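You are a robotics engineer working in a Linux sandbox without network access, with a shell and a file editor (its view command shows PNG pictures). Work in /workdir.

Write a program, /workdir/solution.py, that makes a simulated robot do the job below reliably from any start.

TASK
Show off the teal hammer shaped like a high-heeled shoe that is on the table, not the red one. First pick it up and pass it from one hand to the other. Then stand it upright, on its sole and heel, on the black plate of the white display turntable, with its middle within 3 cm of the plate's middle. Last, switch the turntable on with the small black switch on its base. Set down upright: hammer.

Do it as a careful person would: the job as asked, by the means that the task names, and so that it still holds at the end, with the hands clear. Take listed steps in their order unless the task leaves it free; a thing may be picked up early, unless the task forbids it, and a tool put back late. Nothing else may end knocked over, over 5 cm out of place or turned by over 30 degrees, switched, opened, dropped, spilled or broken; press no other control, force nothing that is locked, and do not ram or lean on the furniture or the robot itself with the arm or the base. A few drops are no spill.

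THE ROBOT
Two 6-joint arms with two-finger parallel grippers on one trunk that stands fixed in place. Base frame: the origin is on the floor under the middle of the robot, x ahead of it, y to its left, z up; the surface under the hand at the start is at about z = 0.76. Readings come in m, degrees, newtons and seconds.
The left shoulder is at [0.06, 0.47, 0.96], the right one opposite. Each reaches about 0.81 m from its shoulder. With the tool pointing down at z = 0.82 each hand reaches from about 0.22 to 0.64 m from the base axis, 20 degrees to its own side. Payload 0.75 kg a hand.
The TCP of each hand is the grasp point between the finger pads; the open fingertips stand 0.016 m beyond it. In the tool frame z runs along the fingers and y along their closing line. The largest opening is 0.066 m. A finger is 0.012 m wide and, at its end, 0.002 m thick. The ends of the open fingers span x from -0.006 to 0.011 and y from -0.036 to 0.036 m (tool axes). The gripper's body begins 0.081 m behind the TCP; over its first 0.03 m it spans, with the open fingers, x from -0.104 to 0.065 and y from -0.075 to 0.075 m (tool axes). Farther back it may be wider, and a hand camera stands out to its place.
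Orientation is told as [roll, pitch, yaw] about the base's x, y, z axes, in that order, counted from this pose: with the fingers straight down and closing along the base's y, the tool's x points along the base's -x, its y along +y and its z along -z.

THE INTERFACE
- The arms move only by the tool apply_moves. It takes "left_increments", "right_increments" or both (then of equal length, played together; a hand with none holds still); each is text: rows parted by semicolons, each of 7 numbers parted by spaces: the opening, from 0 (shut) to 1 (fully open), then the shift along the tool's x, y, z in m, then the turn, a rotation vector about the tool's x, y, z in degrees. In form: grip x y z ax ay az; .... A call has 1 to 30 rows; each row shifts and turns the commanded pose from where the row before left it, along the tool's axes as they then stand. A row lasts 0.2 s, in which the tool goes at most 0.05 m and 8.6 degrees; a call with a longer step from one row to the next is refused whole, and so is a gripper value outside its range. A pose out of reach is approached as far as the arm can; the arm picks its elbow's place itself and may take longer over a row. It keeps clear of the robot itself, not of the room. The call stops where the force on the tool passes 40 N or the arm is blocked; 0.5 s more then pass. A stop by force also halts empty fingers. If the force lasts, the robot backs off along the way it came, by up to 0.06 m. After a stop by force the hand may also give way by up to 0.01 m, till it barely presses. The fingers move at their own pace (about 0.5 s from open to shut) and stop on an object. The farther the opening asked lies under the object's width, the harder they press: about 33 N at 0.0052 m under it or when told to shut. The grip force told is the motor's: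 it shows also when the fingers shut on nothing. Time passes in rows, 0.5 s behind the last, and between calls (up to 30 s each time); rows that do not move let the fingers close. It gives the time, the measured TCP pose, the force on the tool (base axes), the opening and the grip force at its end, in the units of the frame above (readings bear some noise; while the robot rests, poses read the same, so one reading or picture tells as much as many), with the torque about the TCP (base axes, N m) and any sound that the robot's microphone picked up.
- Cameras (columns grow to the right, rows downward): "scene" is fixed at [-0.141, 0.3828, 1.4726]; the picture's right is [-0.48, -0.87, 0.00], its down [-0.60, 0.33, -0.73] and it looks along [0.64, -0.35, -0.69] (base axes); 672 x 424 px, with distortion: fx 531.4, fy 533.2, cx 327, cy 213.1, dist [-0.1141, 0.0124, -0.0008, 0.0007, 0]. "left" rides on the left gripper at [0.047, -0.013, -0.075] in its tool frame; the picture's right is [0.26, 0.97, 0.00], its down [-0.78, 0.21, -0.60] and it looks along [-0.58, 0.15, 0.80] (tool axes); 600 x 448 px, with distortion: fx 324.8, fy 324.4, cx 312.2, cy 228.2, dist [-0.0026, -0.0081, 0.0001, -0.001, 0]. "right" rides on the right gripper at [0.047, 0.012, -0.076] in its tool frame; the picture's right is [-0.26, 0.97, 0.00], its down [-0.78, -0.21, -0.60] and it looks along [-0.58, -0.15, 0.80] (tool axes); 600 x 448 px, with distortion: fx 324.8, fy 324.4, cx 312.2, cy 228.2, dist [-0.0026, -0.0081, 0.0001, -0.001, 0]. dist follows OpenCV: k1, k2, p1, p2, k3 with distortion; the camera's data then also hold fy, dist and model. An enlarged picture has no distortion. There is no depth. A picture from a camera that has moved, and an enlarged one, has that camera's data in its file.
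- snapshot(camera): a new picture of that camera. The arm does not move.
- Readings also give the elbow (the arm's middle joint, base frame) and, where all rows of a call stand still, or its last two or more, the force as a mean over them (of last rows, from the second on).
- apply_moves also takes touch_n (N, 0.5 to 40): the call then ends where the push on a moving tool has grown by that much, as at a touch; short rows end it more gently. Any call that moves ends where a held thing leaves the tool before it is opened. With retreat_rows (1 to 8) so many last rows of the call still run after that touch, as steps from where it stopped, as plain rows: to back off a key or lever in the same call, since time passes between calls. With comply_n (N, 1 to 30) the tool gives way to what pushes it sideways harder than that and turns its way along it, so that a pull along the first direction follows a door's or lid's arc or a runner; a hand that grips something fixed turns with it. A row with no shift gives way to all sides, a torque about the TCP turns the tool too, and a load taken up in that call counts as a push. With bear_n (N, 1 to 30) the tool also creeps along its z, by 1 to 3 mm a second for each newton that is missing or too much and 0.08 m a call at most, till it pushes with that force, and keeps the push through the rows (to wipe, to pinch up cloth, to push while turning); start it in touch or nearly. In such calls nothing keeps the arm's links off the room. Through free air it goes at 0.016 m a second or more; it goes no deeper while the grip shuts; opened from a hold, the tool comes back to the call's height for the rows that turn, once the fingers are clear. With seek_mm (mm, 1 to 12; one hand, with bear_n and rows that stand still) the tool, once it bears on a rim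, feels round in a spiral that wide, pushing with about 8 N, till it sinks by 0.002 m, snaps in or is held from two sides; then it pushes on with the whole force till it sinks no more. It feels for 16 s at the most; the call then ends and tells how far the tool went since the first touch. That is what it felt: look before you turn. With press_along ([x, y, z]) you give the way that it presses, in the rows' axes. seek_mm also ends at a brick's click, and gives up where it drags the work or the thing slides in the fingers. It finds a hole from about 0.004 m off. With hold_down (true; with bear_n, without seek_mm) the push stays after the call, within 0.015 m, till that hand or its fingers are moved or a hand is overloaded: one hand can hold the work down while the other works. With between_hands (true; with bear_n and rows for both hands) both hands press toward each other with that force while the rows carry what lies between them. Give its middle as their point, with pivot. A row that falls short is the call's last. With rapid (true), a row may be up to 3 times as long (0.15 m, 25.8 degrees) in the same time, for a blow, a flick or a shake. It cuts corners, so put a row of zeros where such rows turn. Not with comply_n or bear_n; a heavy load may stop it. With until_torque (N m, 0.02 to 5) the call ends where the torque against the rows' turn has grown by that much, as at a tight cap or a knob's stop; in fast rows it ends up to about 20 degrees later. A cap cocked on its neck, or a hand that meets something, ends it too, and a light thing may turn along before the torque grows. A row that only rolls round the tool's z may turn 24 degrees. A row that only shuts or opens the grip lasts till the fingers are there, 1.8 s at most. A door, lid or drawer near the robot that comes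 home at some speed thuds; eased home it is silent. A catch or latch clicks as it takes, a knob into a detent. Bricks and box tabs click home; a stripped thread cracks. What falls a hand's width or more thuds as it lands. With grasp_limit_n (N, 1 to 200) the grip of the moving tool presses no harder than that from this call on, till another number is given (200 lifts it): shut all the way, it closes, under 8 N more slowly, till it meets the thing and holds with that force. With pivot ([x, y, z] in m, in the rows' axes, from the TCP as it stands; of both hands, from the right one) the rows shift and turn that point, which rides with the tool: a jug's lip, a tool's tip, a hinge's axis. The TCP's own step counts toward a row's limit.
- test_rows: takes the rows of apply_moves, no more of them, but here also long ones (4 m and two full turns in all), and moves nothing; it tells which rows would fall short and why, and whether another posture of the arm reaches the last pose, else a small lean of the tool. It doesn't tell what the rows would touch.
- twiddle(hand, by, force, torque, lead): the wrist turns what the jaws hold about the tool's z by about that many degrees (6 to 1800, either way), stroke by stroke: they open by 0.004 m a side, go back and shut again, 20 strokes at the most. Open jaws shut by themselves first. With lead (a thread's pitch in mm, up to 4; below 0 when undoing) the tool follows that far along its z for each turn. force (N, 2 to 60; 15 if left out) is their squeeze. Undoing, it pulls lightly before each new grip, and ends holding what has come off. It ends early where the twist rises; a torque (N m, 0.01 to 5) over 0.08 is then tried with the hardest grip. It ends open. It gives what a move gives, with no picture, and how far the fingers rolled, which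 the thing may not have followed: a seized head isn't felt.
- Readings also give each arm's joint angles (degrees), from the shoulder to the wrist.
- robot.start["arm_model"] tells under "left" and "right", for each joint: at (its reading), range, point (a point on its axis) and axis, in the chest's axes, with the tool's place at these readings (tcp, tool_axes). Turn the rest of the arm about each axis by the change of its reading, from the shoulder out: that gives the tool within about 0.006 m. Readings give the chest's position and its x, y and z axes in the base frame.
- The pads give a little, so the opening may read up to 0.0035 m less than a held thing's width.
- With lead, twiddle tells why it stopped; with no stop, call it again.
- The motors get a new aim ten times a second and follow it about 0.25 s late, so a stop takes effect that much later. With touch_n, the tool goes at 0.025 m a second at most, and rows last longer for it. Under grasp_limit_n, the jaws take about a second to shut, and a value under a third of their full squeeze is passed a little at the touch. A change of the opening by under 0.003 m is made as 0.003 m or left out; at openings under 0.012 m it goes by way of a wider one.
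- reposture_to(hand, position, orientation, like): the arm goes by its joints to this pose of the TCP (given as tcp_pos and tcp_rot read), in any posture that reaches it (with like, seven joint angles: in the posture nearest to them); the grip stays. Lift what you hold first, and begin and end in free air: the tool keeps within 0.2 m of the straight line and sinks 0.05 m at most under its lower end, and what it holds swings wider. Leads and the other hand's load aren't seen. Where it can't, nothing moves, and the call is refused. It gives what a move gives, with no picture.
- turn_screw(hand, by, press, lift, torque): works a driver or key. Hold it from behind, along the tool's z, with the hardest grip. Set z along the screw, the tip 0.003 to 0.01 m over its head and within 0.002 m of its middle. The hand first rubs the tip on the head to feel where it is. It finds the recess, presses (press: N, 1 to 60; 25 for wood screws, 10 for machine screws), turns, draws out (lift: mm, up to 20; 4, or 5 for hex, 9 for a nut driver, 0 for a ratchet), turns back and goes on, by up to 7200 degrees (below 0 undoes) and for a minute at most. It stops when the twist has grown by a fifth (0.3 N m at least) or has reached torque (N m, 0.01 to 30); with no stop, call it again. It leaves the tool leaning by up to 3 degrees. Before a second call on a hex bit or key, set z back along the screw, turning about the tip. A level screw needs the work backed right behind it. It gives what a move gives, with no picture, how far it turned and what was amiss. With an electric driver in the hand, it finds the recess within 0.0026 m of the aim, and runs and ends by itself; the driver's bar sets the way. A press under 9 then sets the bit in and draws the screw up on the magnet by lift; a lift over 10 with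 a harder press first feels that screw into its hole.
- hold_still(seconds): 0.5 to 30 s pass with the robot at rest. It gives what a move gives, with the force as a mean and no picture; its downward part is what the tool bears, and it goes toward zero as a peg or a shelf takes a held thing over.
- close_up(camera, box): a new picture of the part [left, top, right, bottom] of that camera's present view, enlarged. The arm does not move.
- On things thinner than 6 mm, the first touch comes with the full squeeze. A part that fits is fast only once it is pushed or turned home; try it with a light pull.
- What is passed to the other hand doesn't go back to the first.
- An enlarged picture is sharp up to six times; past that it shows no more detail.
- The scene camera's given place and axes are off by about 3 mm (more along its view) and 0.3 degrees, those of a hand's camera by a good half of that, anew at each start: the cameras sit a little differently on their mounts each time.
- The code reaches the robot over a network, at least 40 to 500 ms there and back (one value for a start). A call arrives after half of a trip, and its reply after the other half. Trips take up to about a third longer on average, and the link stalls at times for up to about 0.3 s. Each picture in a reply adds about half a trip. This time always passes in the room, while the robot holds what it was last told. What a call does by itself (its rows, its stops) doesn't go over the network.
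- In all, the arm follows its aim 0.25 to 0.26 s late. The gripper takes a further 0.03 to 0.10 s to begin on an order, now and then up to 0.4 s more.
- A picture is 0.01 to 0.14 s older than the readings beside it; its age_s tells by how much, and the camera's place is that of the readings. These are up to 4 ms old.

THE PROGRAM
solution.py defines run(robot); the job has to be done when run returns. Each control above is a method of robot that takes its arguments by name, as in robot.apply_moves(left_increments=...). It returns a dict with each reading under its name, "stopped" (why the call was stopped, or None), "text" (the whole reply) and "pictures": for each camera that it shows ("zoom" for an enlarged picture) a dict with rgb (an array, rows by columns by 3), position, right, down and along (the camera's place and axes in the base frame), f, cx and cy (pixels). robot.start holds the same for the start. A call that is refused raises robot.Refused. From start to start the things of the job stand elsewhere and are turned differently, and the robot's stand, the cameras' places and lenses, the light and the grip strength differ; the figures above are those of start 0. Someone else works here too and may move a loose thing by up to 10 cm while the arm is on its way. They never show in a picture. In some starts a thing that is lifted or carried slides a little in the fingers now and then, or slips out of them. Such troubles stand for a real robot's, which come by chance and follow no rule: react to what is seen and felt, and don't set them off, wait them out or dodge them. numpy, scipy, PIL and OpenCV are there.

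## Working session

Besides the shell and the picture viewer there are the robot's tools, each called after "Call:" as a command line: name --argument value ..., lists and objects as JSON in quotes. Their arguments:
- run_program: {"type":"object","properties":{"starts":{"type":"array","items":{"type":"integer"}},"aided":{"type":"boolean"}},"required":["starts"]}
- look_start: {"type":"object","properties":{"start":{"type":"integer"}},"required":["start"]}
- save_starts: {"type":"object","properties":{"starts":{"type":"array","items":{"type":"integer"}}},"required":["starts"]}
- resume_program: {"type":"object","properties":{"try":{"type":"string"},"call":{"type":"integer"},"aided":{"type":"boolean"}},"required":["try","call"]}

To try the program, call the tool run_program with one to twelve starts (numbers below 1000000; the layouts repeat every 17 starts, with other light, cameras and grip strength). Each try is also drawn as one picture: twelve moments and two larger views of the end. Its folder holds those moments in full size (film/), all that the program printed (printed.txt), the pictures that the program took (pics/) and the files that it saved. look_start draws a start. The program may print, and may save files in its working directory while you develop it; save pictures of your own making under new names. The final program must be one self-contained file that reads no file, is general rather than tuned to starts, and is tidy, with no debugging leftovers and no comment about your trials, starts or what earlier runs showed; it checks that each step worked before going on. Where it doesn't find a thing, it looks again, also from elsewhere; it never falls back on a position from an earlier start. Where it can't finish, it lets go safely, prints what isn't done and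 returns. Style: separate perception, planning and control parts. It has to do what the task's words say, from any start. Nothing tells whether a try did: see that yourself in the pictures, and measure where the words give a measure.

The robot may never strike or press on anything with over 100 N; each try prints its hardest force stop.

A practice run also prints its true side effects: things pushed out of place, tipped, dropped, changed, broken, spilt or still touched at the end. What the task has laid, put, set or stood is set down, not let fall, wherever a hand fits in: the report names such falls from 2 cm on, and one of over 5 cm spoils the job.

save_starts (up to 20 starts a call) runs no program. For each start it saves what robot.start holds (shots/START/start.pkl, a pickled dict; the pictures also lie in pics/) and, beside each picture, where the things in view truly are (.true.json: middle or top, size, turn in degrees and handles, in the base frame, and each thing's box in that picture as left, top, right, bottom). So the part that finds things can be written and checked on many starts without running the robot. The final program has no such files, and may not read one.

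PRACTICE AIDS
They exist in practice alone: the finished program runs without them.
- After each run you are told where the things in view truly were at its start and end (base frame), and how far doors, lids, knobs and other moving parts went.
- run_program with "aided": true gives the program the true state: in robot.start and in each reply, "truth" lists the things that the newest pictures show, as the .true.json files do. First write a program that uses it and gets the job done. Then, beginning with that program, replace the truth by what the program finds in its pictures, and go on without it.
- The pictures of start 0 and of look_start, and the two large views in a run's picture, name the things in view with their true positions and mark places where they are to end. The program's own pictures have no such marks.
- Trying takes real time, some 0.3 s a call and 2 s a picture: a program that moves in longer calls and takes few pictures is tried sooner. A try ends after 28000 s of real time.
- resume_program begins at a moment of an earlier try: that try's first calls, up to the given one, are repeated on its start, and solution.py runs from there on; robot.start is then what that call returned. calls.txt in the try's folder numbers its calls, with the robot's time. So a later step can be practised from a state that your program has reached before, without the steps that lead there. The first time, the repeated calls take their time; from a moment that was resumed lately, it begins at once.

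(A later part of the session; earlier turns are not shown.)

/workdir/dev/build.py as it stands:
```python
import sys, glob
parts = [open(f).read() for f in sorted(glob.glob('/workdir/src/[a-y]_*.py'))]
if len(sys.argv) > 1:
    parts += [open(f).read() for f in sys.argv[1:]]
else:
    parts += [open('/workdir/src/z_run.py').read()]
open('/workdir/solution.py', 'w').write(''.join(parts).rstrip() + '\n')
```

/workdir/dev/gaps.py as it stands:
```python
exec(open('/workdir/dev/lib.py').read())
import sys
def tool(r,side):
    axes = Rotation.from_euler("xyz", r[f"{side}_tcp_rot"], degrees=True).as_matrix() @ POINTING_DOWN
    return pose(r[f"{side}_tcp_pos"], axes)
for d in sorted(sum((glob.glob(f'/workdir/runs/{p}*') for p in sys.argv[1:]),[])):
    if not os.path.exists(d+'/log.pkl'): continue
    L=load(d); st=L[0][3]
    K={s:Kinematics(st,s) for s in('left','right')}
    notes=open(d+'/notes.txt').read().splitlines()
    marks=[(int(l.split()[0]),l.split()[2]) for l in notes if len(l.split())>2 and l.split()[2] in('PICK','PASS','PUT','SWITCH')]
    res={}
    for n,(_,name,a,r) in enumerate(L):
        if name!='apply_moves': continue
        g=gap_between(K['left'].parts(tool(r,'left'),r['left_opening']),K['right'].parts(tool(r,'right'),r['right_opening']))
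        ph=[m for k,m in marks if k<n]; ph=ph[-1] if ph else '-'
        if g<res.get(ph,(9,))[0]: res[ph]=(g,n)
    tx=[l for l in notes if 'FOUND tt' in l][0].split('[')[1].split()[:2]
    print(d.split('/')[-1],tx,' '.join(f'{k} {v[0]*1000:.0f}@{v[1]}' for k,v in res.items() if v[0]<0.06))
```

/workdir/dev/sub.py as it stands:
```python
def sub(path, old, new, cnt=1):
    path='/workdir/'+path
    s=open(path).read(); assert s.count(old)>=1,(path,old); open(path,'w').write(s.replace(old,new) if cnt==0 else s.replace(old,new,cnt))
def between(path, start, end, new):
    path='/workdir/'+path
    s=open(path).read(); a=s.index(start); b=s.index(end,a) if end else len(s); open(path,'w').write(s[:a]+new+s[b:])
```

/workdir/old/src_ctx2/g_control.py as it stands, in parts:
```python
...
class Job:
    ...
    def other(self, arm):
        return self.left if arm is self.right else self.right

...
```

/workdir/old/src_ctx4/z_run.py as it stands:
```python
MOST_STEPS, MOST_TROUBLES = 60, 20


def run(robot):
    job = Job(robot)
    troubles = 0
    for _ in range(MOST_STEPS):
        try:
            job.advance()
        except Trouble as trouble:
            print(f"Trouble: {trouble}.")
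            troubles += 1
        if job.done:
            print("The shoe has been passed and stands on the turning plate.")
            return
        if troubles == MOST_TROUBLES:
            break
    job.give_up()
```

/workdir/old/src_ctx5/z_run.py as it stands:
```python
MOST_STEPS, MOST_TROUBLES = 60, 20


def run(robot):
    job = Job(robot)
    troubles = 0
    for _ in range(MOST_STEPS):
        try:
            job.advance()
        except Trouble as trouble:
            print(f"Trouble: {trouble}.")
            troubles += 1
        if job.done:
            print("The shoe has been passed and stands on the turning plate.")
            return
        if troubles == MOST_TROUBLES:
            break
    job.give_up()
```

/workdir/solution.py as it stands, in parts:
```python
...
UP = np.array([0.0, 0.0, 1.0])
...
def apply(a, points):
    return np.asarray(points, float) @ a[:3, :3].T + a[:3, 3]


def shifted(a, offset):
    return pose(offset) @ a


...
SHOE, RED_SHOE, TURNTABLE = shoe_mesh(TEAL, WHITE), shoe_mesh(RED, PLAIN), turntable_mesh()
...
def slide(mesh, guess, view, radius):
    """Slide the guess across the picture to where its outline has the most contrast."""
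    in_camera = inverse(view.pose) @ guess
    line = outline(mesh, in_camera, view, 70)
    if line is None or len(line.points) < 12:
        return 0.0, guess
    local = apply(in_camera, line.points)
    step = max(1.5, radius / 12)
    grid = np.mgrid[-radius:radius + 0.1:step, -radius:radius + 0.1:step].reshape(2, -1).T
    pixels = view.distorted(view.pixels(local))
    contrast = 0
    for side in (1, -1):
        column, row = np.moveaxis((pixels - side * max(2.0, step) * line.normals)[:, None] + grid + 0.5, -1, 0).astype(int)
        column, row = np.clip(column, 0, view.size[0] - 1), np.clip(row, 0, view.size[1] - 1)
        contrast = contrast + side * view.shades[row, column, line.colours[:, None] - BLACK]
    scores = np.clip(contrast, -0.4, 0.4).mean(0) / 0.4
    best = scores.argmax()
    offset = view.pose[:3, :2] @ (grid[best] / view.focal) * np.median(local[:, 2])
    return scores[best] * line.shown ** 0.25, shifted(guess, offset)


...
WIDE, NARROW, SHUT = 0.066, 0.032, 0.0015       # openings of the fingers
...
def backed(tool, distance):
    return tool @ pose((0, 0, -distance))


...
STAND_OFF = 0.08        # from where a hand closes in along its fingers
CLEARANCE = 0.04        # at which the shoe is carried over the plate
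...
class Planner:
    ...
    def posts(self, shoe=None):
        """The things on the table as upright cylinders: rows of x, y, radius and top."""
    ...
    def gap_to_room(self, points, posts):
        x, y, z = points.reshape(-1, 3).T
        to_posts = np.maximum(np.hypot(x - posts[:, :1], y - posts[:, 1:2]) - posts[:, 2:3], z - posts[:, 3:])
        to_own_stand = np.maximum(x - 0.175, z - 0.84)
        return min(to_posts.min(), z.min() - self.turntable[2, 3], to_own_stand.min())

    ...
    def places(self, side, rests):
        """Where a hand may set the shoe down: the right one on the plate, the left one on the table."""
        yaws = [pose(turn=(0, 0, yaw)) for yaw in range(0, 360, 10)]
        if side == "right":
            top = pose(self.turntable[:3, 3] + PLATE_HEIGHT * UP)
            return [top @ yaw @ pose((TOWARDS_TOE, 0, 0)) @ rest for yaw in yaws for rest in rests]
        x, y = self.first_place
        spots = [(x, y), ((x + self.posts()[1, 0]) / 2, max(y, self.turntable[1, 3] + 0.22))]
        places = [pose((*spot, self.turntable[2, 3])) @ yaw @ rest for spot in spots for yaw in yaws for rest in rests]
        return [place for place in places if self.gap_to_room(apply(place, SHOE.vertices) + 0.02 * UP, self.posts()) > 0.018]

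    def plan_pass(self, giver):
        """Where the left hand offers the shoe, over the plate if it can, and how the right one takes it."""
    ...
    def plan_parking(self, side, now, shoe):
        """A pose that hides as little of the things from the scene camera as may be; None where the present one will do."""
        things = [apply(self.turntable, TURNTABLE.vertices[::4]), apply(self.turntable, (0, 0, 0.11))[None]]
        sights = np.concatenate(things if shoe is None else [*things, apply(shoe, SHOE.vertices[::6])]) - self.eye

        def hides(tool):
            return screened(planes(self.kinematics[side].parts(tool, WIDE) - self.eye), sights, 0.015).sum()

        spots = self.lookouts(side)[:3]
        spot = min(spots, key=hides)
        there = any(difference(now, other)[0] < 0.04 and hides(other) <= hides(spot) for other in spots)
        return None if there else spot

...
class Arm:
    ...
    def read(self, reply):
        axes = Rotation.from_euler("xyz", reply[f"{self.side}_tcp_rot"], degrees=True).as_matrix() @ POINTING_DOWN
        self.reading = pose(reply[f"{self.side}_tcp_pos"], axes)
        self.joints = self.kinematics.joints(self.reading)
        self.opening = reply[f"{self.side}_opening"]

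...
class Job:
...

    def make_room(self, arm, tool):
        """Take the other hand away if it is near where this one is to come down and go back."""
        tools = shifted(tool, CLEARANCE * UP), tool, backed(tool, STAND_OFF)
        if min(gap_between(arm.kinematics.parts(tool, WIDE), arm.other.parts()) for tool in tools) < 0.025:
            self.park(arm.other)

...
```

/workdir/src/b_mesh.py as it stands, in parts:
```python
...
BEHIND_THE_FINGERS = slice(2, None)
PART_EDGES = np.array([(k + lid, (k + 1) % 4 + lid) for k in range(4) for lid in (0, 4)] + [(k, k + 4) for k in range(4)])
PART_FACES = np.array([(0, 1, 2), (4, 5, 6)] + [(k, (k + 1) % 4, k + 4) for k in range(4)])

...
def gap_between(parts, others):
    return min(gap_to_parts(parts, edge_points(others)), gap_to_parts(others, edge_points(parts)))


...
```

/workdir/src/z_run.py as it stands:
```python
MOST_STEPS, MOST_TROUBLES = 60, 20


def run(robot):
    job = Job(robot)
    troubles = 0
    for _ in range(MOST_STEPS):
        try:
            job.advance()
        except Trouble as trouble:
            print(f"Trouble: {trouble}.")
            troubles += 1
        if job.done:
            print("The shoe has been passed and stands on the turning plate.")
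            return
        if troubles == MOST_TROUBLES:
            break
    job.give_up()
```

Call:
run_program --starts '[517,202,208,211,406,404,206,201]' --aided true

```text
start 517: the program ran to its end; ended at 100 s after 88 calls; force stops 0; side effects: none; picture: runs/029_start517/film.png
truly, at the start (base frame, m): shoe hammer middle [0.503, 0.266, 0.798], turned 0.0 degrees; turntable top top [0.52, 0.05, 0.801], turned 180.0 degrees; turntable switch middle [0.425, 0.051, 0.784], turned to -10.0 degrees (shut -10.0, open 10.0); turntable plate middle [0.52, 0.05, 0.797], turned to 0.0 degrees (shut 0.0, open 360.0); display turntable middle [0.5, 0.05, 0.776], turned 180.0 degrees; shoe hammer middle [0.485, -0.277, 0.798], turned 0.0 degrees
truly, at the end (base frame, m): shoe hammer middle [0.528, 0.037, 0.839], turned -53.0 degrees; turntable top top [0.52, 0.051, 0.801], turned 57.0 degrees; turntable switch middle [0.425, 0.051, 0.784], turned to 10.0 degrees (shut -10.0, open 10.0); shoe hammer middle [0.485, -0.277, 0.798], turned 0.0 degrees; stock box lid middle [0.45, -0.476, 0.815], turned -89.0 degrees; stock box middle [0.45, -0.476, 0.79], turned -89.0 degrees; turntable plate middle [0.52, 0.051, 0.797], turned to 237.6 degrees (shut 0.0, open 360.0); display turntable middle [0.5, 0.051, 0.776], turned 179.0 degrees
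truly, parts that move: turntable switch turns from -10 (shut) to 10 (open) degrees: -10 at the start, -10 to 10 on the way, 10 at the end; turntable plate turns from 0 (shut) to 360 (open) degrees: 0 at the start, -0.6 to 237.6 on the way, 237.6 at the end
Trouble: the shoe isn't seen where it was.
The shoe has been passed and stands on the turning plate.

start 202: the program ran to its end; ended at 107 s after 79 calls; force stops 0; side effects: none; picture: runs/029_start202/film.png
truly, at the start (base frame, m): shoe hammer middle [0.437, 0.18, 0.798], turned 0.0 degrees; turntable top top [0.47, 0.05, 0.801], turned 180.0 degrees; turntable switch middle [0.375, 0.051, 0.784], turned to -10.0 degrees (shut -10.0, open 10.0); shoe hammer middle [0.435, -0.166, 0.798], turned 0.0 degrees; turntable plate middle [0.47, 0.05, 0.797], turned to 0.0 degrees (shut 0.0, open 360.0); display turntable middle [0.45, 0.05, 0.776], turned 180.0 degrees; stock box lid middle [0.4, -0.476, 0.815], turned -89.0 degrees
truly, at the end (base frame, m): shoe hammer middle [0.485, 0.05, 0.839], turned 3.0 degrees; turntable top top [0.47, 0.05, 0.801], turned 105.0 degrees; turntable switch middle [0.375, 0.05, 0.784], turned to 10.0 degrees (shut -10.0, open 10.0); stock box lid middle [0.4, -0.476, 0.815], turned -89.0 degrees; shoe hammer middle [0.435, -0.166, 0.798], turned 0.0 degrees; stock box middle [0.4, -0.476, 0.79], turned -89.0 degrees; turntable plate middle [0.47, 0.05, 0.797], turned to 285.1 degrees (shut 0.0, open 360.0); display turntable middle [0.45, 0.05, 0.776], turned 180.0 degrees
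truly, parts that move: turntable switch turns from -10 (shut) to 10 (open) degrees: -10 at the start, -10 to 10 on the way, 10 at the end; turntable plate turns from 0 (shut) to 360 (open) degrees: 0 at the start, 0 to 285.1 on the way, 285.1 at the end
The shoe has been passed and stands on the turning plate.

start 208: the program ran to its end; ended at 109 s after 89 calls; force stops 0; side effects: none; picture: runs/029_start208/film.png
truly, at the start (base frame, m): shoe hammer middle [0.509, 0.363, 0.798], turned 0.0 degrees; turntable top top [0.47, 0.05, 0.801], turned 180.0 degrees; turntable switch middle [0.375, 0.051, 0.784], turned to -10.0 degrees (shut -10.0, open 10.0); turntable plate middle [0.47, 0.05, 0.797], turned to 0.0 degrees (shut 0.0, open 360.0); display turntable middle [0.45, 0.05, 0.776], turned 180.0 degrees; shoe hammer middle [0.488, -0.21, 0.798], turned 0.0 degrees
truly, at the end (base frame, m): shoe hammer middle [0.481, 0.04, 0.839], turned -33.0 degrees; turntable top top [0.469, 0.051, 0.801], turned 67.0 degrees; turntable switch middle [0.374, 0.052, 0.784], turned to 10.0 degrees (shut -10.0, open 10.0); stock box lid middle [0.4, -0.476, 0.815], turned -89.0 degrees; shoe hammer middle [0.488, -0.21, 0.798], turned 0.0 degrees; stock box middle [0.4, -0.476, 0.79], turned -89.0 degrees; turntable plate middle [0.469, 0.051, 0.797], turned to 248.3 degrees (shut 0.0, open 360.0); display turntable middle [0.449, 0.051, 0.776], turned 179.0 degrees
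truly, parts that move: turntable switch turns from -10 (shut) to 10 (open) degrees: -10 at the start, -10 to 10 on the way, 10 at the end; turntable plate turns from 0 (shut) to 360 (open) degrees: 0 at the start, -0.1 to 248.3 on the way, 248.3 at the end
Trouble: the shoe isn't seen where it was.
The shoe has been passed and stands on the turning plate.

start 211: the program ran to its end; ended at 102 s after 88 calls; force stops 0; side effects: none; picture: runs/029_start211/film.png
truly, at the start (base frame, m): shoe hammer middle [0.503, 0.266, 0.798], turned 0.0 degrees; turntable top top [0.52, 0.05, 0.801], turned 180.0 degrees; turntable switch middle [0.425, 0.051, 0.784], turned to -10.0 degrees (shut -10.0, open 10.0); turntable plate middle [0.52, 0.05, 0.797], turned to 0.0 degrees (shut 0.0, open 360.0); display turntable middle [0.5, 0.05, 0.776], turned 180.0 degrees; shoe hammer middle [0.485, -0.277, 0.798], turned 0.0 degrees
truly, at the end (base frame, m): shoe hammer middle [0.528, 0.041, 0.839], turned -40.0 degrees; turntable top top [0.519, 0.051, 0.801], turned 62.0 degrees; turntable switch middle [0.424, 0.052, 0.784], turned to 10.0 degrees (shut -10.0, open 10.0); shoe hammer middle [0.485, -0.277, 0.798], turned 0.0 degrees; stock box lid middle [0.45, -0.476, 0.815], turned -89.0 degrees; stock box middle [0.45, -0.476, 0.79], turned -89.0 degrees; turntable plate middle [0.519, 0.051, 0.797], turned to 243.0 degrees (shut 0.0, open 360.0); display turntable middle [0.499, 0.051, 0.776], turned 179.0 degrees
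truly, parts that move: turntable switch turns from -10 (shut) to 10 (open) degrees: -10 at the start, -10 to 10 on the way, 10 at the end; turntable plate turns from 0 (shut) to 360 (open) degrees: 0 at the start, 0 to 243 on the way, 243 at the end
Trouble: the shoe isn't seen where it was.
The shoe has been passed and stands on the turning plate.

start 406: the program ran to its end; ended at 102 s after 80 calls; force stops 0; side effects: none; picture: runs/029_start406/film.png
truly, at the start (base frame, m): shoe hammer middle [0.437, 0.18, 0.798], turned 0.0 degrees; turntable top top [0.47, 0.05, 0.801], turned 180.0 degrees; turntable switch middle [0.375, 0.051, 0.784], turned to -10.0 degrees (shut -10.0, open 10.0); shoe hammer middle [0.435, -0.166, 0.798], turned 0.0 degrees; turntable plate middle [0.47, 0.05, 0.797], turned to 0.0 degrees (shut 0.0, open 360.0); display turntable middle [0.45, 0.05, 0.776], turned 180.0 degrees
truly, at the end (base frame, m): shoe hammer middle [0.483, 0.044, 0.839], turned -14.0 degrees; turntable top top [0.469, 0.051, 0.801], turned 77.0 degrees; turntable switch middle [0.374, 0.052, 0.784], turned to 10.0 degrees (shut -10.0, open 10.0); shoe hammer middle [0.435, -0.166, 0.798], turned 0.0 degrees; stock box lid middle [0.4, -0.476, 0.815], turned -89.0 degrees; stock box middle [0.4, -0.476, 0.79], turned -89.0 degrees; turntable plate middle [0.469, 0.051, 0.797], turned to 258.2 degrees (shut 0.0, open 360.0); display turntable middle [0.449, 0.051, 0.776], turned 179.0 degrees
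truly, parts that move: turntable switch turns from -10 (shut) to 10 (open) degrees: -10 at the start, -10 to 10 on the way, 10 at the end; turntable plate turns from 0 (shut) to 360 (open) degrees: 0 at the start, 0 to 258.2 on the way, 258.2 at the end
The shoe has been passed and stands on the turning plate.

start 404: the program ran to its end; ended at 141 s after 89 calls; force stops 0; side effects: none; picture: runs/029_start404/film.png
truly, at the start (base frame, m): shoe hammer middle [0.481, 0.278, 0.798], turned 0.0 degrees; turntable top top [0.47, 0.05, 0.801], turned 180.0 degrees; turntable switch middle [0.375, 0.051, 0.784], turned to -10.0 degrees (shut -10.0, open 10.0); turntable plate middle [0.47, 0.05, 0.797], turned to 0.0 degrees (shut 0.0, open 360.0); shoe hammer middle [0.435, -0.239, 0.798], turned 0.0 degrees; display turntable middle [0.45, 0.05, 0.776], turned 180.0 degrees
truly, at the end (base frame, m): shoe hammer middle [0.484, 0.057, 0.839], turned 29.0 degrees; turntable top top [0.469, 0.051, 0.801], turned 131.0 degrees; turntable switch middle [0.374, 0.051, 0.784], turned to 10.0 degrees (shut -10.0, open 10.0); shoe hammer middle [0.435, -0.239, 0.798], turned 0.0 degrees; stock box lid middle [0.4, -0.476, 0.815], turned -89.0 degrees; stock box middle [0.4, -0.476, 0.79], turned -89.0 degrees; turntable plate middle [0.469, 0.051, 0.797], turned to 312.1 degrees (shut 0.0, open 360.0); display turntable middle [0.449, 0.051, 0.776], turned 179.0 degrees
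truly, parts that move: turntable switch turns from -10 (shut) to 10 (open) degrees: -10 at the start, -10 to 10 on the way, 10 at the end; turntable plate turns from 0 (shut) to 360 (open) degrees: 0 at the start, 0 to 312.1 on the way, 312.1 at the end
Trouble: the shoe isn't seen where it was.
The shoe has been passed and stands on the turning plate.

start 206: the program ran to its end; ended at 94 s after 86 calls; force stops 0; side effects: none; picture: runs/029_start206/film.png
truly, at the start (base frame, m): shoe hammer middle [0.399, 0.331, 0.798], turned 0.0 degrees; turntable top top [0.47, 0.15, 0.801], turned 180.0 degrees; turntable switch middle [0.375, 0.151, 0.784], turned to -10.0 degrees (shut -10.0, open 10.0); shoe hammer middle [0.487, -0.11, 0.798], turned 0.0 degrees; turntable plate middle [0.47, 0.15, 0.797], turned to 0.0 degrees (shut 0.0, open 360.0); display turntable middle [0.45, 0.15, 0.776], turned 180.0 degrees; stock box lid middle [0.4, -0.376, 0.815], turned -89.0 degrees; stock box middle [0.4, -0.376, 0.79], turned -89.0 degrees
truly, at the end (base frame, m): shoe hammer middle [0.464, 0.138, 0.839], turned -118.0 degrees; turntable switch middle [0.376, 0.15, 0.784], turned to 10.0 degrees (shut -10.0, open 10.0); stock box lid middle [0.4, -0.376, 0.815], turned -89.0 degrees; stock box middle [0.4, -0.376, 0.79], turned -89.0 degrees; turntable plate middle [0.471, 0.15, 0.797], turned to 202.2 degrees (shut 0.0, open 360.0); shoe hammer middle [0.487, -0.11, 0.798], turned 0.0 degrees; display turntable middle [0.451, 0.15, 0.776], turned 180.0 degrees
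truly, parts that move: turntable switch turns from -10 (shut) to 10 (open) degrees: -10 at the start, -10 to 10 on the way, 10 at the end; turntable plate turns from 0 (shut) to 360 (open) degrees: 0 at the start, 0 to 202.2 on the way, 202.2 at the end
Trouble: the shoe isn't seen where it was.
The shoe has been passed and stands on the turning plate.

start 201: the program ran to its end; ended at 103 s after 88 calls; force stops 0; side effects: none; picture: runs/029_start201/film.png
truly, at the start (base frame, m): shoe hammer middle [0.482, 0.227, 0.798], turned 0.0 degrees; turntable top top [0.47, 0.1, 0.801], turned 180.0 degrees; turntable switch middle [0.375, 0.101, 0.784], turned to -10.0 degrees (shut -10.0, open 10.0); shoe hammer middle [0.435, -0.198, 0.798], turned 0.0 degrees; turntable plate middle [0.47, 0.1, 0.797], turned to 0.0 degrees (shut 0.0, open 360.0); display turntable middle [0.45, 0.1, 0.776], turned 180.0 degrees
truly, at the end (base frame, m): shoe hammer middle [0.473, 0.088, 0.839], turned -65.0 degrees; turntable top top [0.47, 0.101, 0.801], turned 45.0 degrees; turntable switch middle [0.375, 0.101, 0.784], turned to 10.0 degrees (shut -10.0, open 10.0); stock box lid middle [0.4, -0.426, 0.815], turned -89.0 degrees; shoe hammer middle [0.435, -0.198, 0.798], turned 0.0 degrees; stock box middle [0.4, -0.426, 0.79], turned -89.0 degrees; turntable plate middle [0.47, 0.101, 0.797], turned to 225.8 degrees (shut 0.0, open 360.0); display turntable middle [0.45, 0.101, 0.776], turned 179.0 degrees
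truly, parts that move: turntable switch turns from -10 (shut) to 10 (open) degrees: -10 at the start, -10 to 10 on the way, 10 at the end; turntable plate turns from 0 (shut) to 360 (open) degrees: 0 at the start, -0.2 to 225.8 on the way, 225.8 at the end
Trouble: the shoe isn't seen where it was.
The shoe has been passed and stands on the turning plate.
```

```bash
cd /workdir && python3 dev/sum.py 029; python3 dev/gaps.py 029; for d in runs/029*; do echo $d; awk '/ PASS/{p=1} /SWITCH/{p=0} p' $d/notes.txt | grep -o " PASS.*\| PUT \|park.*\|move [a-z]* \|gap -\?[0-9]*" | tr '\n' ' ' | sed 's/move left  gap /L/g; s/move right  gap /R/g' | cut -c1-400; echo; done
```

```text
029_start201 7:PICK-l 10:!the shoe isn't seen where it was! 18:PICK-l 31:PASS 48:PUT-r 71:SWITCH 88:END
029_start202 7:PICK-l 19:PASS 37:PUT-r 61:SWITCH 79:END
029_start206 7:PICK-l 9:(shoe 0.05) 9:!the shoe isn't seen where it was! 17:PICK-l 29:slidl[-2, 0, 15] 29:PASS 45:PUT-r 69:SWITCH 86:END
029_start208 7:PICK-l 9:(shoe 0.21) 9:!the shoe isn't seen where it was! 17:PICK-l 29:PASS 46:PUT-r 71:SWITCH 89:END
029_start211 7:PICK-l 9:(shoe 0.19) 9:!the shoe isn't seen where it was! 17:PICK-l 29:PASS 46:PUT-r 70:SWITCH 88:END
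029_start404 7:PICK-l 9:(shoe 0.09) 9:!the shoe isn't seen where it was! 17:PICK-l 31:PASS 48:PUT-r 72:SWITCH 89:END
029_start406 7:PICK-l 19:PASS 36:PUT-r 60:SWITCH 80:END
029_start517 7:PICK-l 9:!the shoe isn't seen where it was! 19:PICK-l 32:PASS 49:PUT-r 71:SWITCH 88:END
029_start201 ['0.4653', '0.0957'] PASS 6@45 PUT 59@53
029_start202 ['0.475', '0.0559'] PASS 4@34 PUT 52@42
029_start206 ['0.4736', '0.144'] PASS 3@42
029_start208 ['0.4688', '0.0546'] PASS -11@44 PUT 25@62
029_start211 ['0.5149', '0.046'] PASS 4@43 PUT 40@52
029_start404 ['0.4686', '0.046'] PASS 7@46 PUT 58@59
029_start406 ['0.4722', '0.0391'] PASS 3@33 PUT 53@37
029_start517 ['0.5211', '0.0463'] PASS 11@44 PUT 59@54
runs/029_start201
 PASS 0.95 [0.4697 0.1079 0.8394] [ 0.  0. 70.] [-0.0611  0.      0.0624] [  0. -36.   0.] L275 L273 R52 R26 R21 R9 R8 L14 L59  PUT  R60 R57 R58 R62 R64 R67 R66 R98 park right R321 park left L365 

runs/029_start202
 PASS 0.77 [0.475  0.0689 0.8407] [ 0.  0. 90.] [-0.0607  0.      0.0631] [  0. -42.   0.] L225 L230 L232 R49 R26 R21 R10 R9 L15 L59  PUT  R64 R56 R64 R71 R64 R65 R65 R66 R98 park left L194 park right R368 

runs/029_start206
 PASS 0.42 [0.4819 0.154  0.836 ] [ 0.  0. 50.] [-0.0607  0.      0.0631] [  0. -42.   0.] L315 R60 R36 R18 R11 R0 L6 L65  PUT  R69 R74 R66 R70 R71 R73 R75 R76 R111 park left L90 park right R363 

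runs/029_start208
 PASS 1.0 [0.471  0.0674 0.8392] [ 0.  0. 80.] [-0.0611  0.      0.0624] [  0. -36.   0.] L236 L239 R56 R32 R25 R12 R12 L15 L46  PUT  R46 R47 R52 R55 R59 R55 R52 R51 R51 R78 park left L185 park right R361 

runs/029_start211
 PASS 0.3 [0.4749 0.059  0.8402] [ 0.  0. 90.] [-0.0605  0.      0.0639] [  0. -48.   0.] L203 L202 R37 R15 R11 R5 R0 L5 L47  PUT  R43 R44 R43 R47 R51 R55 R55 R60 R91 park left L221 park right R362 

runs/029_start404
 PASS 0.79 [0.4709 0.0588 0.8418] [ 0.  0. 80.] [-0.0607  0.      0.0631] [  0. -42.   0.] L214 L214 R48 R24 R19 R8 R7 L13 L60  PUT  R54 R50 R51 R59 R65 R65 R65 R65 R95 park left L188 park right R361 

runs/029_start406
 PASS 0.72 [0.4722 0.0521 0.8396] [ 0.  0. 90.] [-0.0607  0.      0.0631] [  0. -42.   0.] L214 L209 R46 R22 R16 R8 R7 L12 L57  PUT  R53 R53 R57 R61 R68 R68 R68 R69 R95 park left L213 park right R363 

runs/029_start517
 PASS 0.48 [0.4834 0.0591 0.8405] [ 0.  0. 80.] [-0.0607  0.      0.0631] [  0. -42.   0.] L227 L219 R52 R28 R20 R9 R6 L11 L58  PUT  R54 R50 R54 R54 R54 R56 R84 park left L219 park right R362 
```

```bash
cd /workdir && awk '/ PASS/{p=1} /SWITCH/{p=0} p' runs/029_start517/notes.txt | cut -c1-230
```

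```text
 32  35.6 PASS 0.48 [0.4834 0.0591 0.8405] [ 0.  0. 80.] [-0.0607  0.      0.0631] [  0. -42.   0.]
 32  35.6   travel left [0.478 0.027 0.879]
 33  40.6       move left 15 miss [2.1 1.8 5.8] [ 0.4 -0.6 -0.2] gap 227 op 0.0232 F [-18.3, 14.2, -2.0] 
 34  40.6    track shoe m 0.87 sh 0.39 d [-0.  -0.7 -5.8] [-5.2  2.   1.2] | belief [0.4857 0.0616 0.8846] 79.9 0.8 TRUE [0.486, 0.065, 0.886] yaw 80.0 tilt 1
 34  40.6    held left None [-0.0326  0.0005  0.0413] [-1.4 25.  -1.6]
 35  40.6 confirm True
 35  40.6   watch
 36  40.6    track shoe m 0.86 sh 0.23 d [-1.  -0.5  0.1] [ 0.3 -0.2  0.2] | belief [0.4856 0.0609 0.8788] 81.1 5.0 TRUE [0.486, 0.065, 0.886] yaw 80.0 tilt 1
 36  40.6    bias left [ 7.9 -0.5 -0.4] [2.  1.7 0.6]
 37  42.2       move left 1 miss [-0.5 -0.   0.3] [-0.5 -0.1  0.3] gap 219 op 0.0232 F [-23.6, 19.8, -4.9] 
 37  42.2   grip right 0.066 0.066
 37  42.2   travel right [ 0.46  -0.071  0.947]
 38  47.0       move right 20 miss [-1.  -0.8 -5.6] [-0.9  0.8  0.2] gap 52 op 0.066 F [-14.7, -10.3, -0.4] 
 39  47.0    track shoe m 0.98 sh 0.89 d [1.9 0.4 6.6] [ 4.4 -1.3  0.9] | belief [0.4829 0.0598 0.8786] 80.3 0.5 TRUE [0.484, 0.064, 0.886] yaw 79.0 tilt 5
 39  47.0    bias right [-6.6 -1.5 -3.7] [1.7 3.2 3.9]
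 40  48.2       move right 2 miss [-0.3 -0.9  0.6] [-0.1 -0.  -0.2] gap 28 op 0.066 F [-15.6, -12.6, 0.5] 
 41  48.2    track shoe m 0.98 sh 0.80 d [-1.3  1.6  4.4] [0.7 0.  0.4] | belief [0.4829 0.0598 0.8786] 80.3 0.5 TRUE [0.484, 0.064, 0.886] yaw 79.0 tilt 5
 41  48.2    bias right [-4.7 -1.3 -0.8] [1.7 3.8 3.9]
 42  49.5       move right 2 miss [-0.6  1.  -0.7] [0.1 0.2 0. ] gap 20 op 0.066 F [-14.8, -12.6, 1.0] 
 43  49.5    track shoe m 0.97 sh 0.82 d [-0.1  1.3  2.6] [ 0.5 -0.2  0.1] | belief [0.4829 0.0598 0.8786] 80.3 0.5 TRUE [0.484, 0.064, 0.886] yaw 79.0 tilt 5
 43  49.5    bias right [-2.9 -1.2  0.2] [1.6 4.3 4. ]
 44  50.8       move right 2 miss [-0.   0.3  0.6] [ 0.1 -0.1  0.2] gap 9 op 0.066 F [-15.4, -13.9, 2.9] 
 45  50.8    track shoe m 0.81 sh 0.81 d [0.5 1.7 1.4] [ 0.2 -0.1  0. ] | belief [0.4829 0.0598 0.8786] 80.3 0.5 TRUE [0.484, 0.064, 0.886] yaw 79.0 tilt 5
 45  50.8    bias right [-1.3 -0.6 -0. ] [1.5 4.4 4. ]
 46  52.3       move right 2 miss [ 0.8  1.1 -0.1] [ 0.2 -0.1 -0. ] gap 6 op 0.0292 F [-13.4, -13.8, 2.4] 
 46  52.3   grip right 0.0 0.0292
 47  53.5       move left 2 miss [ 0.3 -0.9  2.3] [-0.2  0.  -0.1] gap 11 op 0.0658 F [-19.4, 16.6, -2.8] 
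 47  53.5   grip left 0.066 0.0658
 48  55.6       move left 7 miss [-0.4  0.  -3.8] [-0.3  0.4  0.2] gap 58 op 0.0658 F [19.7, -10.7, -5.4] 
 49  55.6    track shoe m 0.73 sh 0.75 d [0.3 0.3 1.9] [ 1.3 -0.6  0.3] | belief [0.4823 0.0595 0.8732] 80.5 0.9 TRUE [0.484, 0.064, 0.88] yaw 79.0 tilt 5
 49  55.6    held right None [-0.0606  0.0001  0.062 ] [  0.4 -40.8  -0.3]
 49  55.6 PUT right [0.5256 0.0585 0.8005] [ 0.  0. 70.]
 49  55.6   travel right [0.505 0.002 0.902]
 50  57.6       move right 5 miss [-1.8 -2.3 -1.6] [-0.2  0.5  0.1] gap 54 op 0.0292 F [-17.3, -16.5, -0.9] 
 51  57.6    track shoe m 0.74 sh 0.75 d [-0.5 -0.4  1.2] [ 0.2 -0.1  0.1] | belief [0.5236 0.0568 0.8765] 70.1 0.6 TRUE [0.523, 0.061, 0.881] yaw 69.0 tilt 3
 51  57.6    held right None [-0.06   -0.0001  0.0611] [  0.4 -40.6  -0.4]
 51  57.6   watch
 52  57.6    track tt m 0.95 sh 0.52 d [-2.4  0.8 -0.8] [-0.   0.4  0.2]
 52  57.6    bias left [ 5.1 -5.   0.2] [2.8 0.5 1.1]
 53  57.6    track shoe m 0.95 sh 1.39 d [2.3 2.1 2.6] [ 2.4 -1.2 -1.5] | belief [0.5232 0.0564 0.8777] 70.2 0.4 TRUE [0.524, 0.061, 0.881] yaw 69.0 tilt 3
 53  57.6    bias right [-4.4 -1.2  0.5] [3.4 1.  4.7]
 54  59.6       move right 2 miss [ 0.6 -0.5 -0. ] [-0.  -0.3 -0.3] gap 50 op 0.0292 F [-20.6, -16.7, -0.5] 
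 55  59.6 confirm True
 56  59.6    track shoe m 0.74 sh 0.77 d [-0.4 -0.5  1.2] [ 0.4 -0.5  0.1] | belief [0.5268 0.0586 0.8566] 69.7 0.3 TRUE [0.524, 0.061, 0.857] yaw 70.0 tilt 1
 56  59.6    held right None [-0.0591 -0.0003  0.0606] [  0.9 -40.   -0.8]
 56  59.6   watch
 57  59.6    track tt m 0.98 sh 0.55 d [0.3 0.4 0.7] [ 0.3 -0.  -0.1]
 57  59.6    bias left [ 4.  -4.6  0.5] [2.9 0.8 1.1]
 58  59.6    track shoe m 0.97 sh 1.47 d [-0.8  0.5 -2.3] [-0.3  1.  -0. ] | belief [0.5264 0.058  0.8577] 69.8 0.9 TRUE [0.524, 0.061, 0.857] yaw 70.0 tilt 1
 58  59.6    bias right [-4.  -0.8  2. ] [2.8 1.6 5.3]
 59  61.5       move right 1 miss [1.3 1.3 0.8] [ 0.1  0.  -0. ] gap 54 op 0.0292 F [-2.2, -1.1, 2.4] 
 59  61.5   lower right
 60  63.0       move right 4 miss [-0.3  2.1  3.2] [ 0.5 -0.2 -0.1] gap 54 op 0.0292 F [3.1, 2.1, 4.3] 
 61  64.0       move right 2 miss [-0.   0.2  3.9] [ 0.1 -0.1 -0.1] gap 54 op 0.0292 F [0.1, -1.0, 7.9] 
 61  64.0   bears at [0.527  0.0629 0.8012] [-0.  -0.7 69.8]
 62  65.2       move right 2 miss [ 0.1 -0.5 -2. ] [-0.3  0.1 -0. ] gap 56 op 0.066 F [-8.3, -6.9, 3.3] 
 62  65.2   grip right 0.066 0.066
 63  66.6       move right 4 miss [-1.   1.9 -9.5] [-0.4  0.7 -0.1] gap 84 op 0.066 F [16.5, 13.7, -5.1] 
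 63  66.6   park left
 63  66.6   travel left [0.28 0.3  1.04]
 64  71.3       move left 20 miss [-1.2 -0.6  4.3] [-0.3 -1.3  0.4] gap 219 op 0.0658 F [11.0, -6.6, 3.6] 
 64  71.3   park right
 64  71.3   travel right [ 0.28 -0.3   1.04]
 65  75.7       move right 19 miss [ 0.3 -5.4  4.1] [ 1.2 -1.3  0.1] gap 362 op 0.066 F [11.9, 7.8, 3.9] 
 66  75.7 confirm True
 70  78.8 TURNS False
 71  78.8 FOUND shoe ('[0.5286 0.0616 0.8007] [-0.   0.1 69.7]', [0.5288, 0.0623, 0.8387]) TRUE [0.527, 0.064, 0.839] yaw 70.0 tilt 0
```

```bash
cd /workdir && python3 - <<'E'
exec(open('/workdir/dev/sub.py').read())
sub('src/b_mesh.py','''PART_EDGES = np.array([(k + lid, (k + 1) % 4 + lid) for k in range(4) for lid in (0, 4)] + [(k, k + 4) for k in range(4)])''','''PART_EDGES = np.array([(k + lid, (k + 1) % 4 + lid) for k in range(4) for lid in (0, 4)]
                      + [(k, k + 4) for k in range(4)])''')
import glob
f=[p[9:] for p in glob.glob('/workdir/src/*.py') if 'def make_room' in open(p).read()][0]
sub(f,'''        tools = shifted(tool, CLEARANCE * UP), tool, backed(tool, STAND_OFF)
        if min(gap_between(arm.kinematics.parts(tool, WIDE), arm.other.parts()) for tool in tools) < 0.025:''','''        stops = shifted(tool, CLEARANCE * UP), tool, backed(tool, STAND_OFF)
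        if min(gap_between(arm.kinematics.parts(stop, WIDE), arm.other.parts()) for stop in stops) < 0.025:''')
E
python3 dev/build.py; diff old/solution_028.py solution.py; awk 'length>120{print FILENAME": "FNR": "length}' solution.py; grep -n "open(\|pickle\|truth\|imwrite\|note(" solution.py; python3 -m pyflakes solution.py 2>&1 | head
```

```text
200c200,202
< PART_EDGES = np.array([(k + lid, (k + 1) % 4 + lid) for k in range(4) for lid in (0, 4)] + [(k, k + 4) for k in range(4)])
---
> BEHIND_THE_FINGERS = slice(2, None)
> PART_EDGES = np.array([(k + lid, (k + 1) % 4 + lid) for k in range(4) for lid in (0, 4)]
>                       + [(k, k + 4) for k in range(4)])
800a803,817
> def hand_gap(a, b, a_opening, b_opening, parts=slice(None)):
>     return gap_between(apply(a, hand_parts(a_opening)[parts]), apply(b, hand_parts(b_opening)[parts]))
> 
> 
> def parting(giver, taker):
>     """The giver's step back after a pass, in its own frame, and the ease of that: it leans away from the taker."""
>     def ease(step):
>         gaps = [hand_gap(tool, taker, WIDE, 0.03) for tool in straight(giver, giver @ step, 0.02, 10)]
>         return min(1.0, min(gaps) / 0.016, gaps[-1] / 0.04)
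> 
>     steps = [backed(pose(turn=(0, lean, 0)), STAND_OFF) for lean in (0, 10, -10, 20, -20, 30, -30)]
>     step = max(steps, key=ease)
>     return step, ease(step)
> 
> 
861,862c878,881
<             between = gap_between(apply(giver.tool, hand_parts(0.024)), apply(taker.tool, hand_parts(0.045)))
<             if between < 0.004:
---
>             retreat, between = parting(giver.tool, taker.tool)
>             between = min(between, hand_gap(giver.tool, taker.tool, 0.024, 0.045) / 0.009,
>                           hand_gap(giver.tool, taker.tool, 0.024, 0.045, BEHIND_THE_FINGERS) / 0.016)
>             if between < 0.44:
870c889
<                     ease = min(setting, between / 0.009, self.reach("left", (left, backed(left, STAND_OFF))),
---
>                     ease = min(setting, between, self.reach("left", (left, left @ retreat)),
873,878c892,900
<         for plan in by_ease(plans)[:20]:
<             left = self.kinematics["left"].parts(plan.shoe @ giver.tool, WIDE)
<             right = self.kinematics["right"].parts(plan.shoe @ plan.taker.tool, WIDE)
<             if min(gap_between(left, right), self.gap(left, self.posts()), self.gap(right, self.posts())) > 0:
<                 return plan
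<         return None
---
>         return next((plan for plan in by_ease(plans)[:20] if self.has_room(giver, plan)), None)
> 
>     def has_room(self, giver, plan):
>         """Whether the whole arms keep clear of each other and of the things, in a pass and after it."""
>         giving, taking = plan.shoe @ giver.tool, plan.shoe @ plan.taker.tool
>         right = self.kinematics["right"].parts(taking, WIDE)
>         lefts = [self.kinematics["left"].parts(tool, WIDE) for tool in (giving, giving @ parting(giving, taking)[0])]
>         return (all(gap_between(left, right) > 0 for left in lefts)
>                 and all(self.gap(parts, self.posts()) > 0 for parts in (right, *lefts)))
1225a1248,1253
>     def make_room(self, arm, tool):
>         """Take the other hand away if it is near where this one is to come down and go back."""
>         stops = shifted(tool, CLEARANCE * UP), tool, backed(tool, STAND_OFF)
>         if min(gap_between(arm.kinematics.parts(stop, WIDE), arm.other.parts()) for stop in stops) < 0.025:
>             self.park(arm.other)
> 
1272c1300
<         left.back_off()
---
>         left.follow(straight(left.pose, left.pose @ parting(left.pose, right.pose)[0]))
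1275a1304
>         self.make_room(arm, place @ inverse(arm.held))
solution.py: 471: 123
solution.py: 872: 125
solution.py: 970: 124
python3.13: No module named pyflakes
```

```bash
cd /workdir && python3 - <<'E'
exec(open('/workdir/dev/sub.py').read())
import glob
def anywhere(old,new):
    f=[p[9:] for p in glob.glob('/workdir/src/*.py') if old in open(p).read()]; assert len(f)==1,old
    sub(f[0],old,new)
anywhere('''        column, row = np.moveaxis((pixels - side * max(2.0, step) * line.normals)[:, None] + grid + 0.5, -1, 0).astype(int)
''','''        beside = pixels - side * max(2.0, step) * line.normals
        column, row = np.moveaxis(beside[:, None] + grid + 0.5, -1, 0).astype(int)
''')
anywhere('''        return [place for place in places if self.gap_to_room(apply(place, SHOE.vertices) + 0.02 * UP, self.posts()) > 0.018]
''','''        return [place for place in places
                if self.gap_to_room(apply(place, SHOE.vertices) + 0.02 * UP, self.posts()) > 0.018]
''')
anywhere('''"""A pose that hides as little of the things from the scene camera as may be; None where the present one will do."""''','''"""A pose that hides least of the things from the scene camera; None where the present one will do."""''')
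E
python3 dev/build.py; awk 'length>120{print FILENAME": "FNR": "length}' solution.py; python3 -c "import solution"; md5sum solution.py
```

```text
fabde747cafd91d480cd352015a9b2d4  solution.py
```

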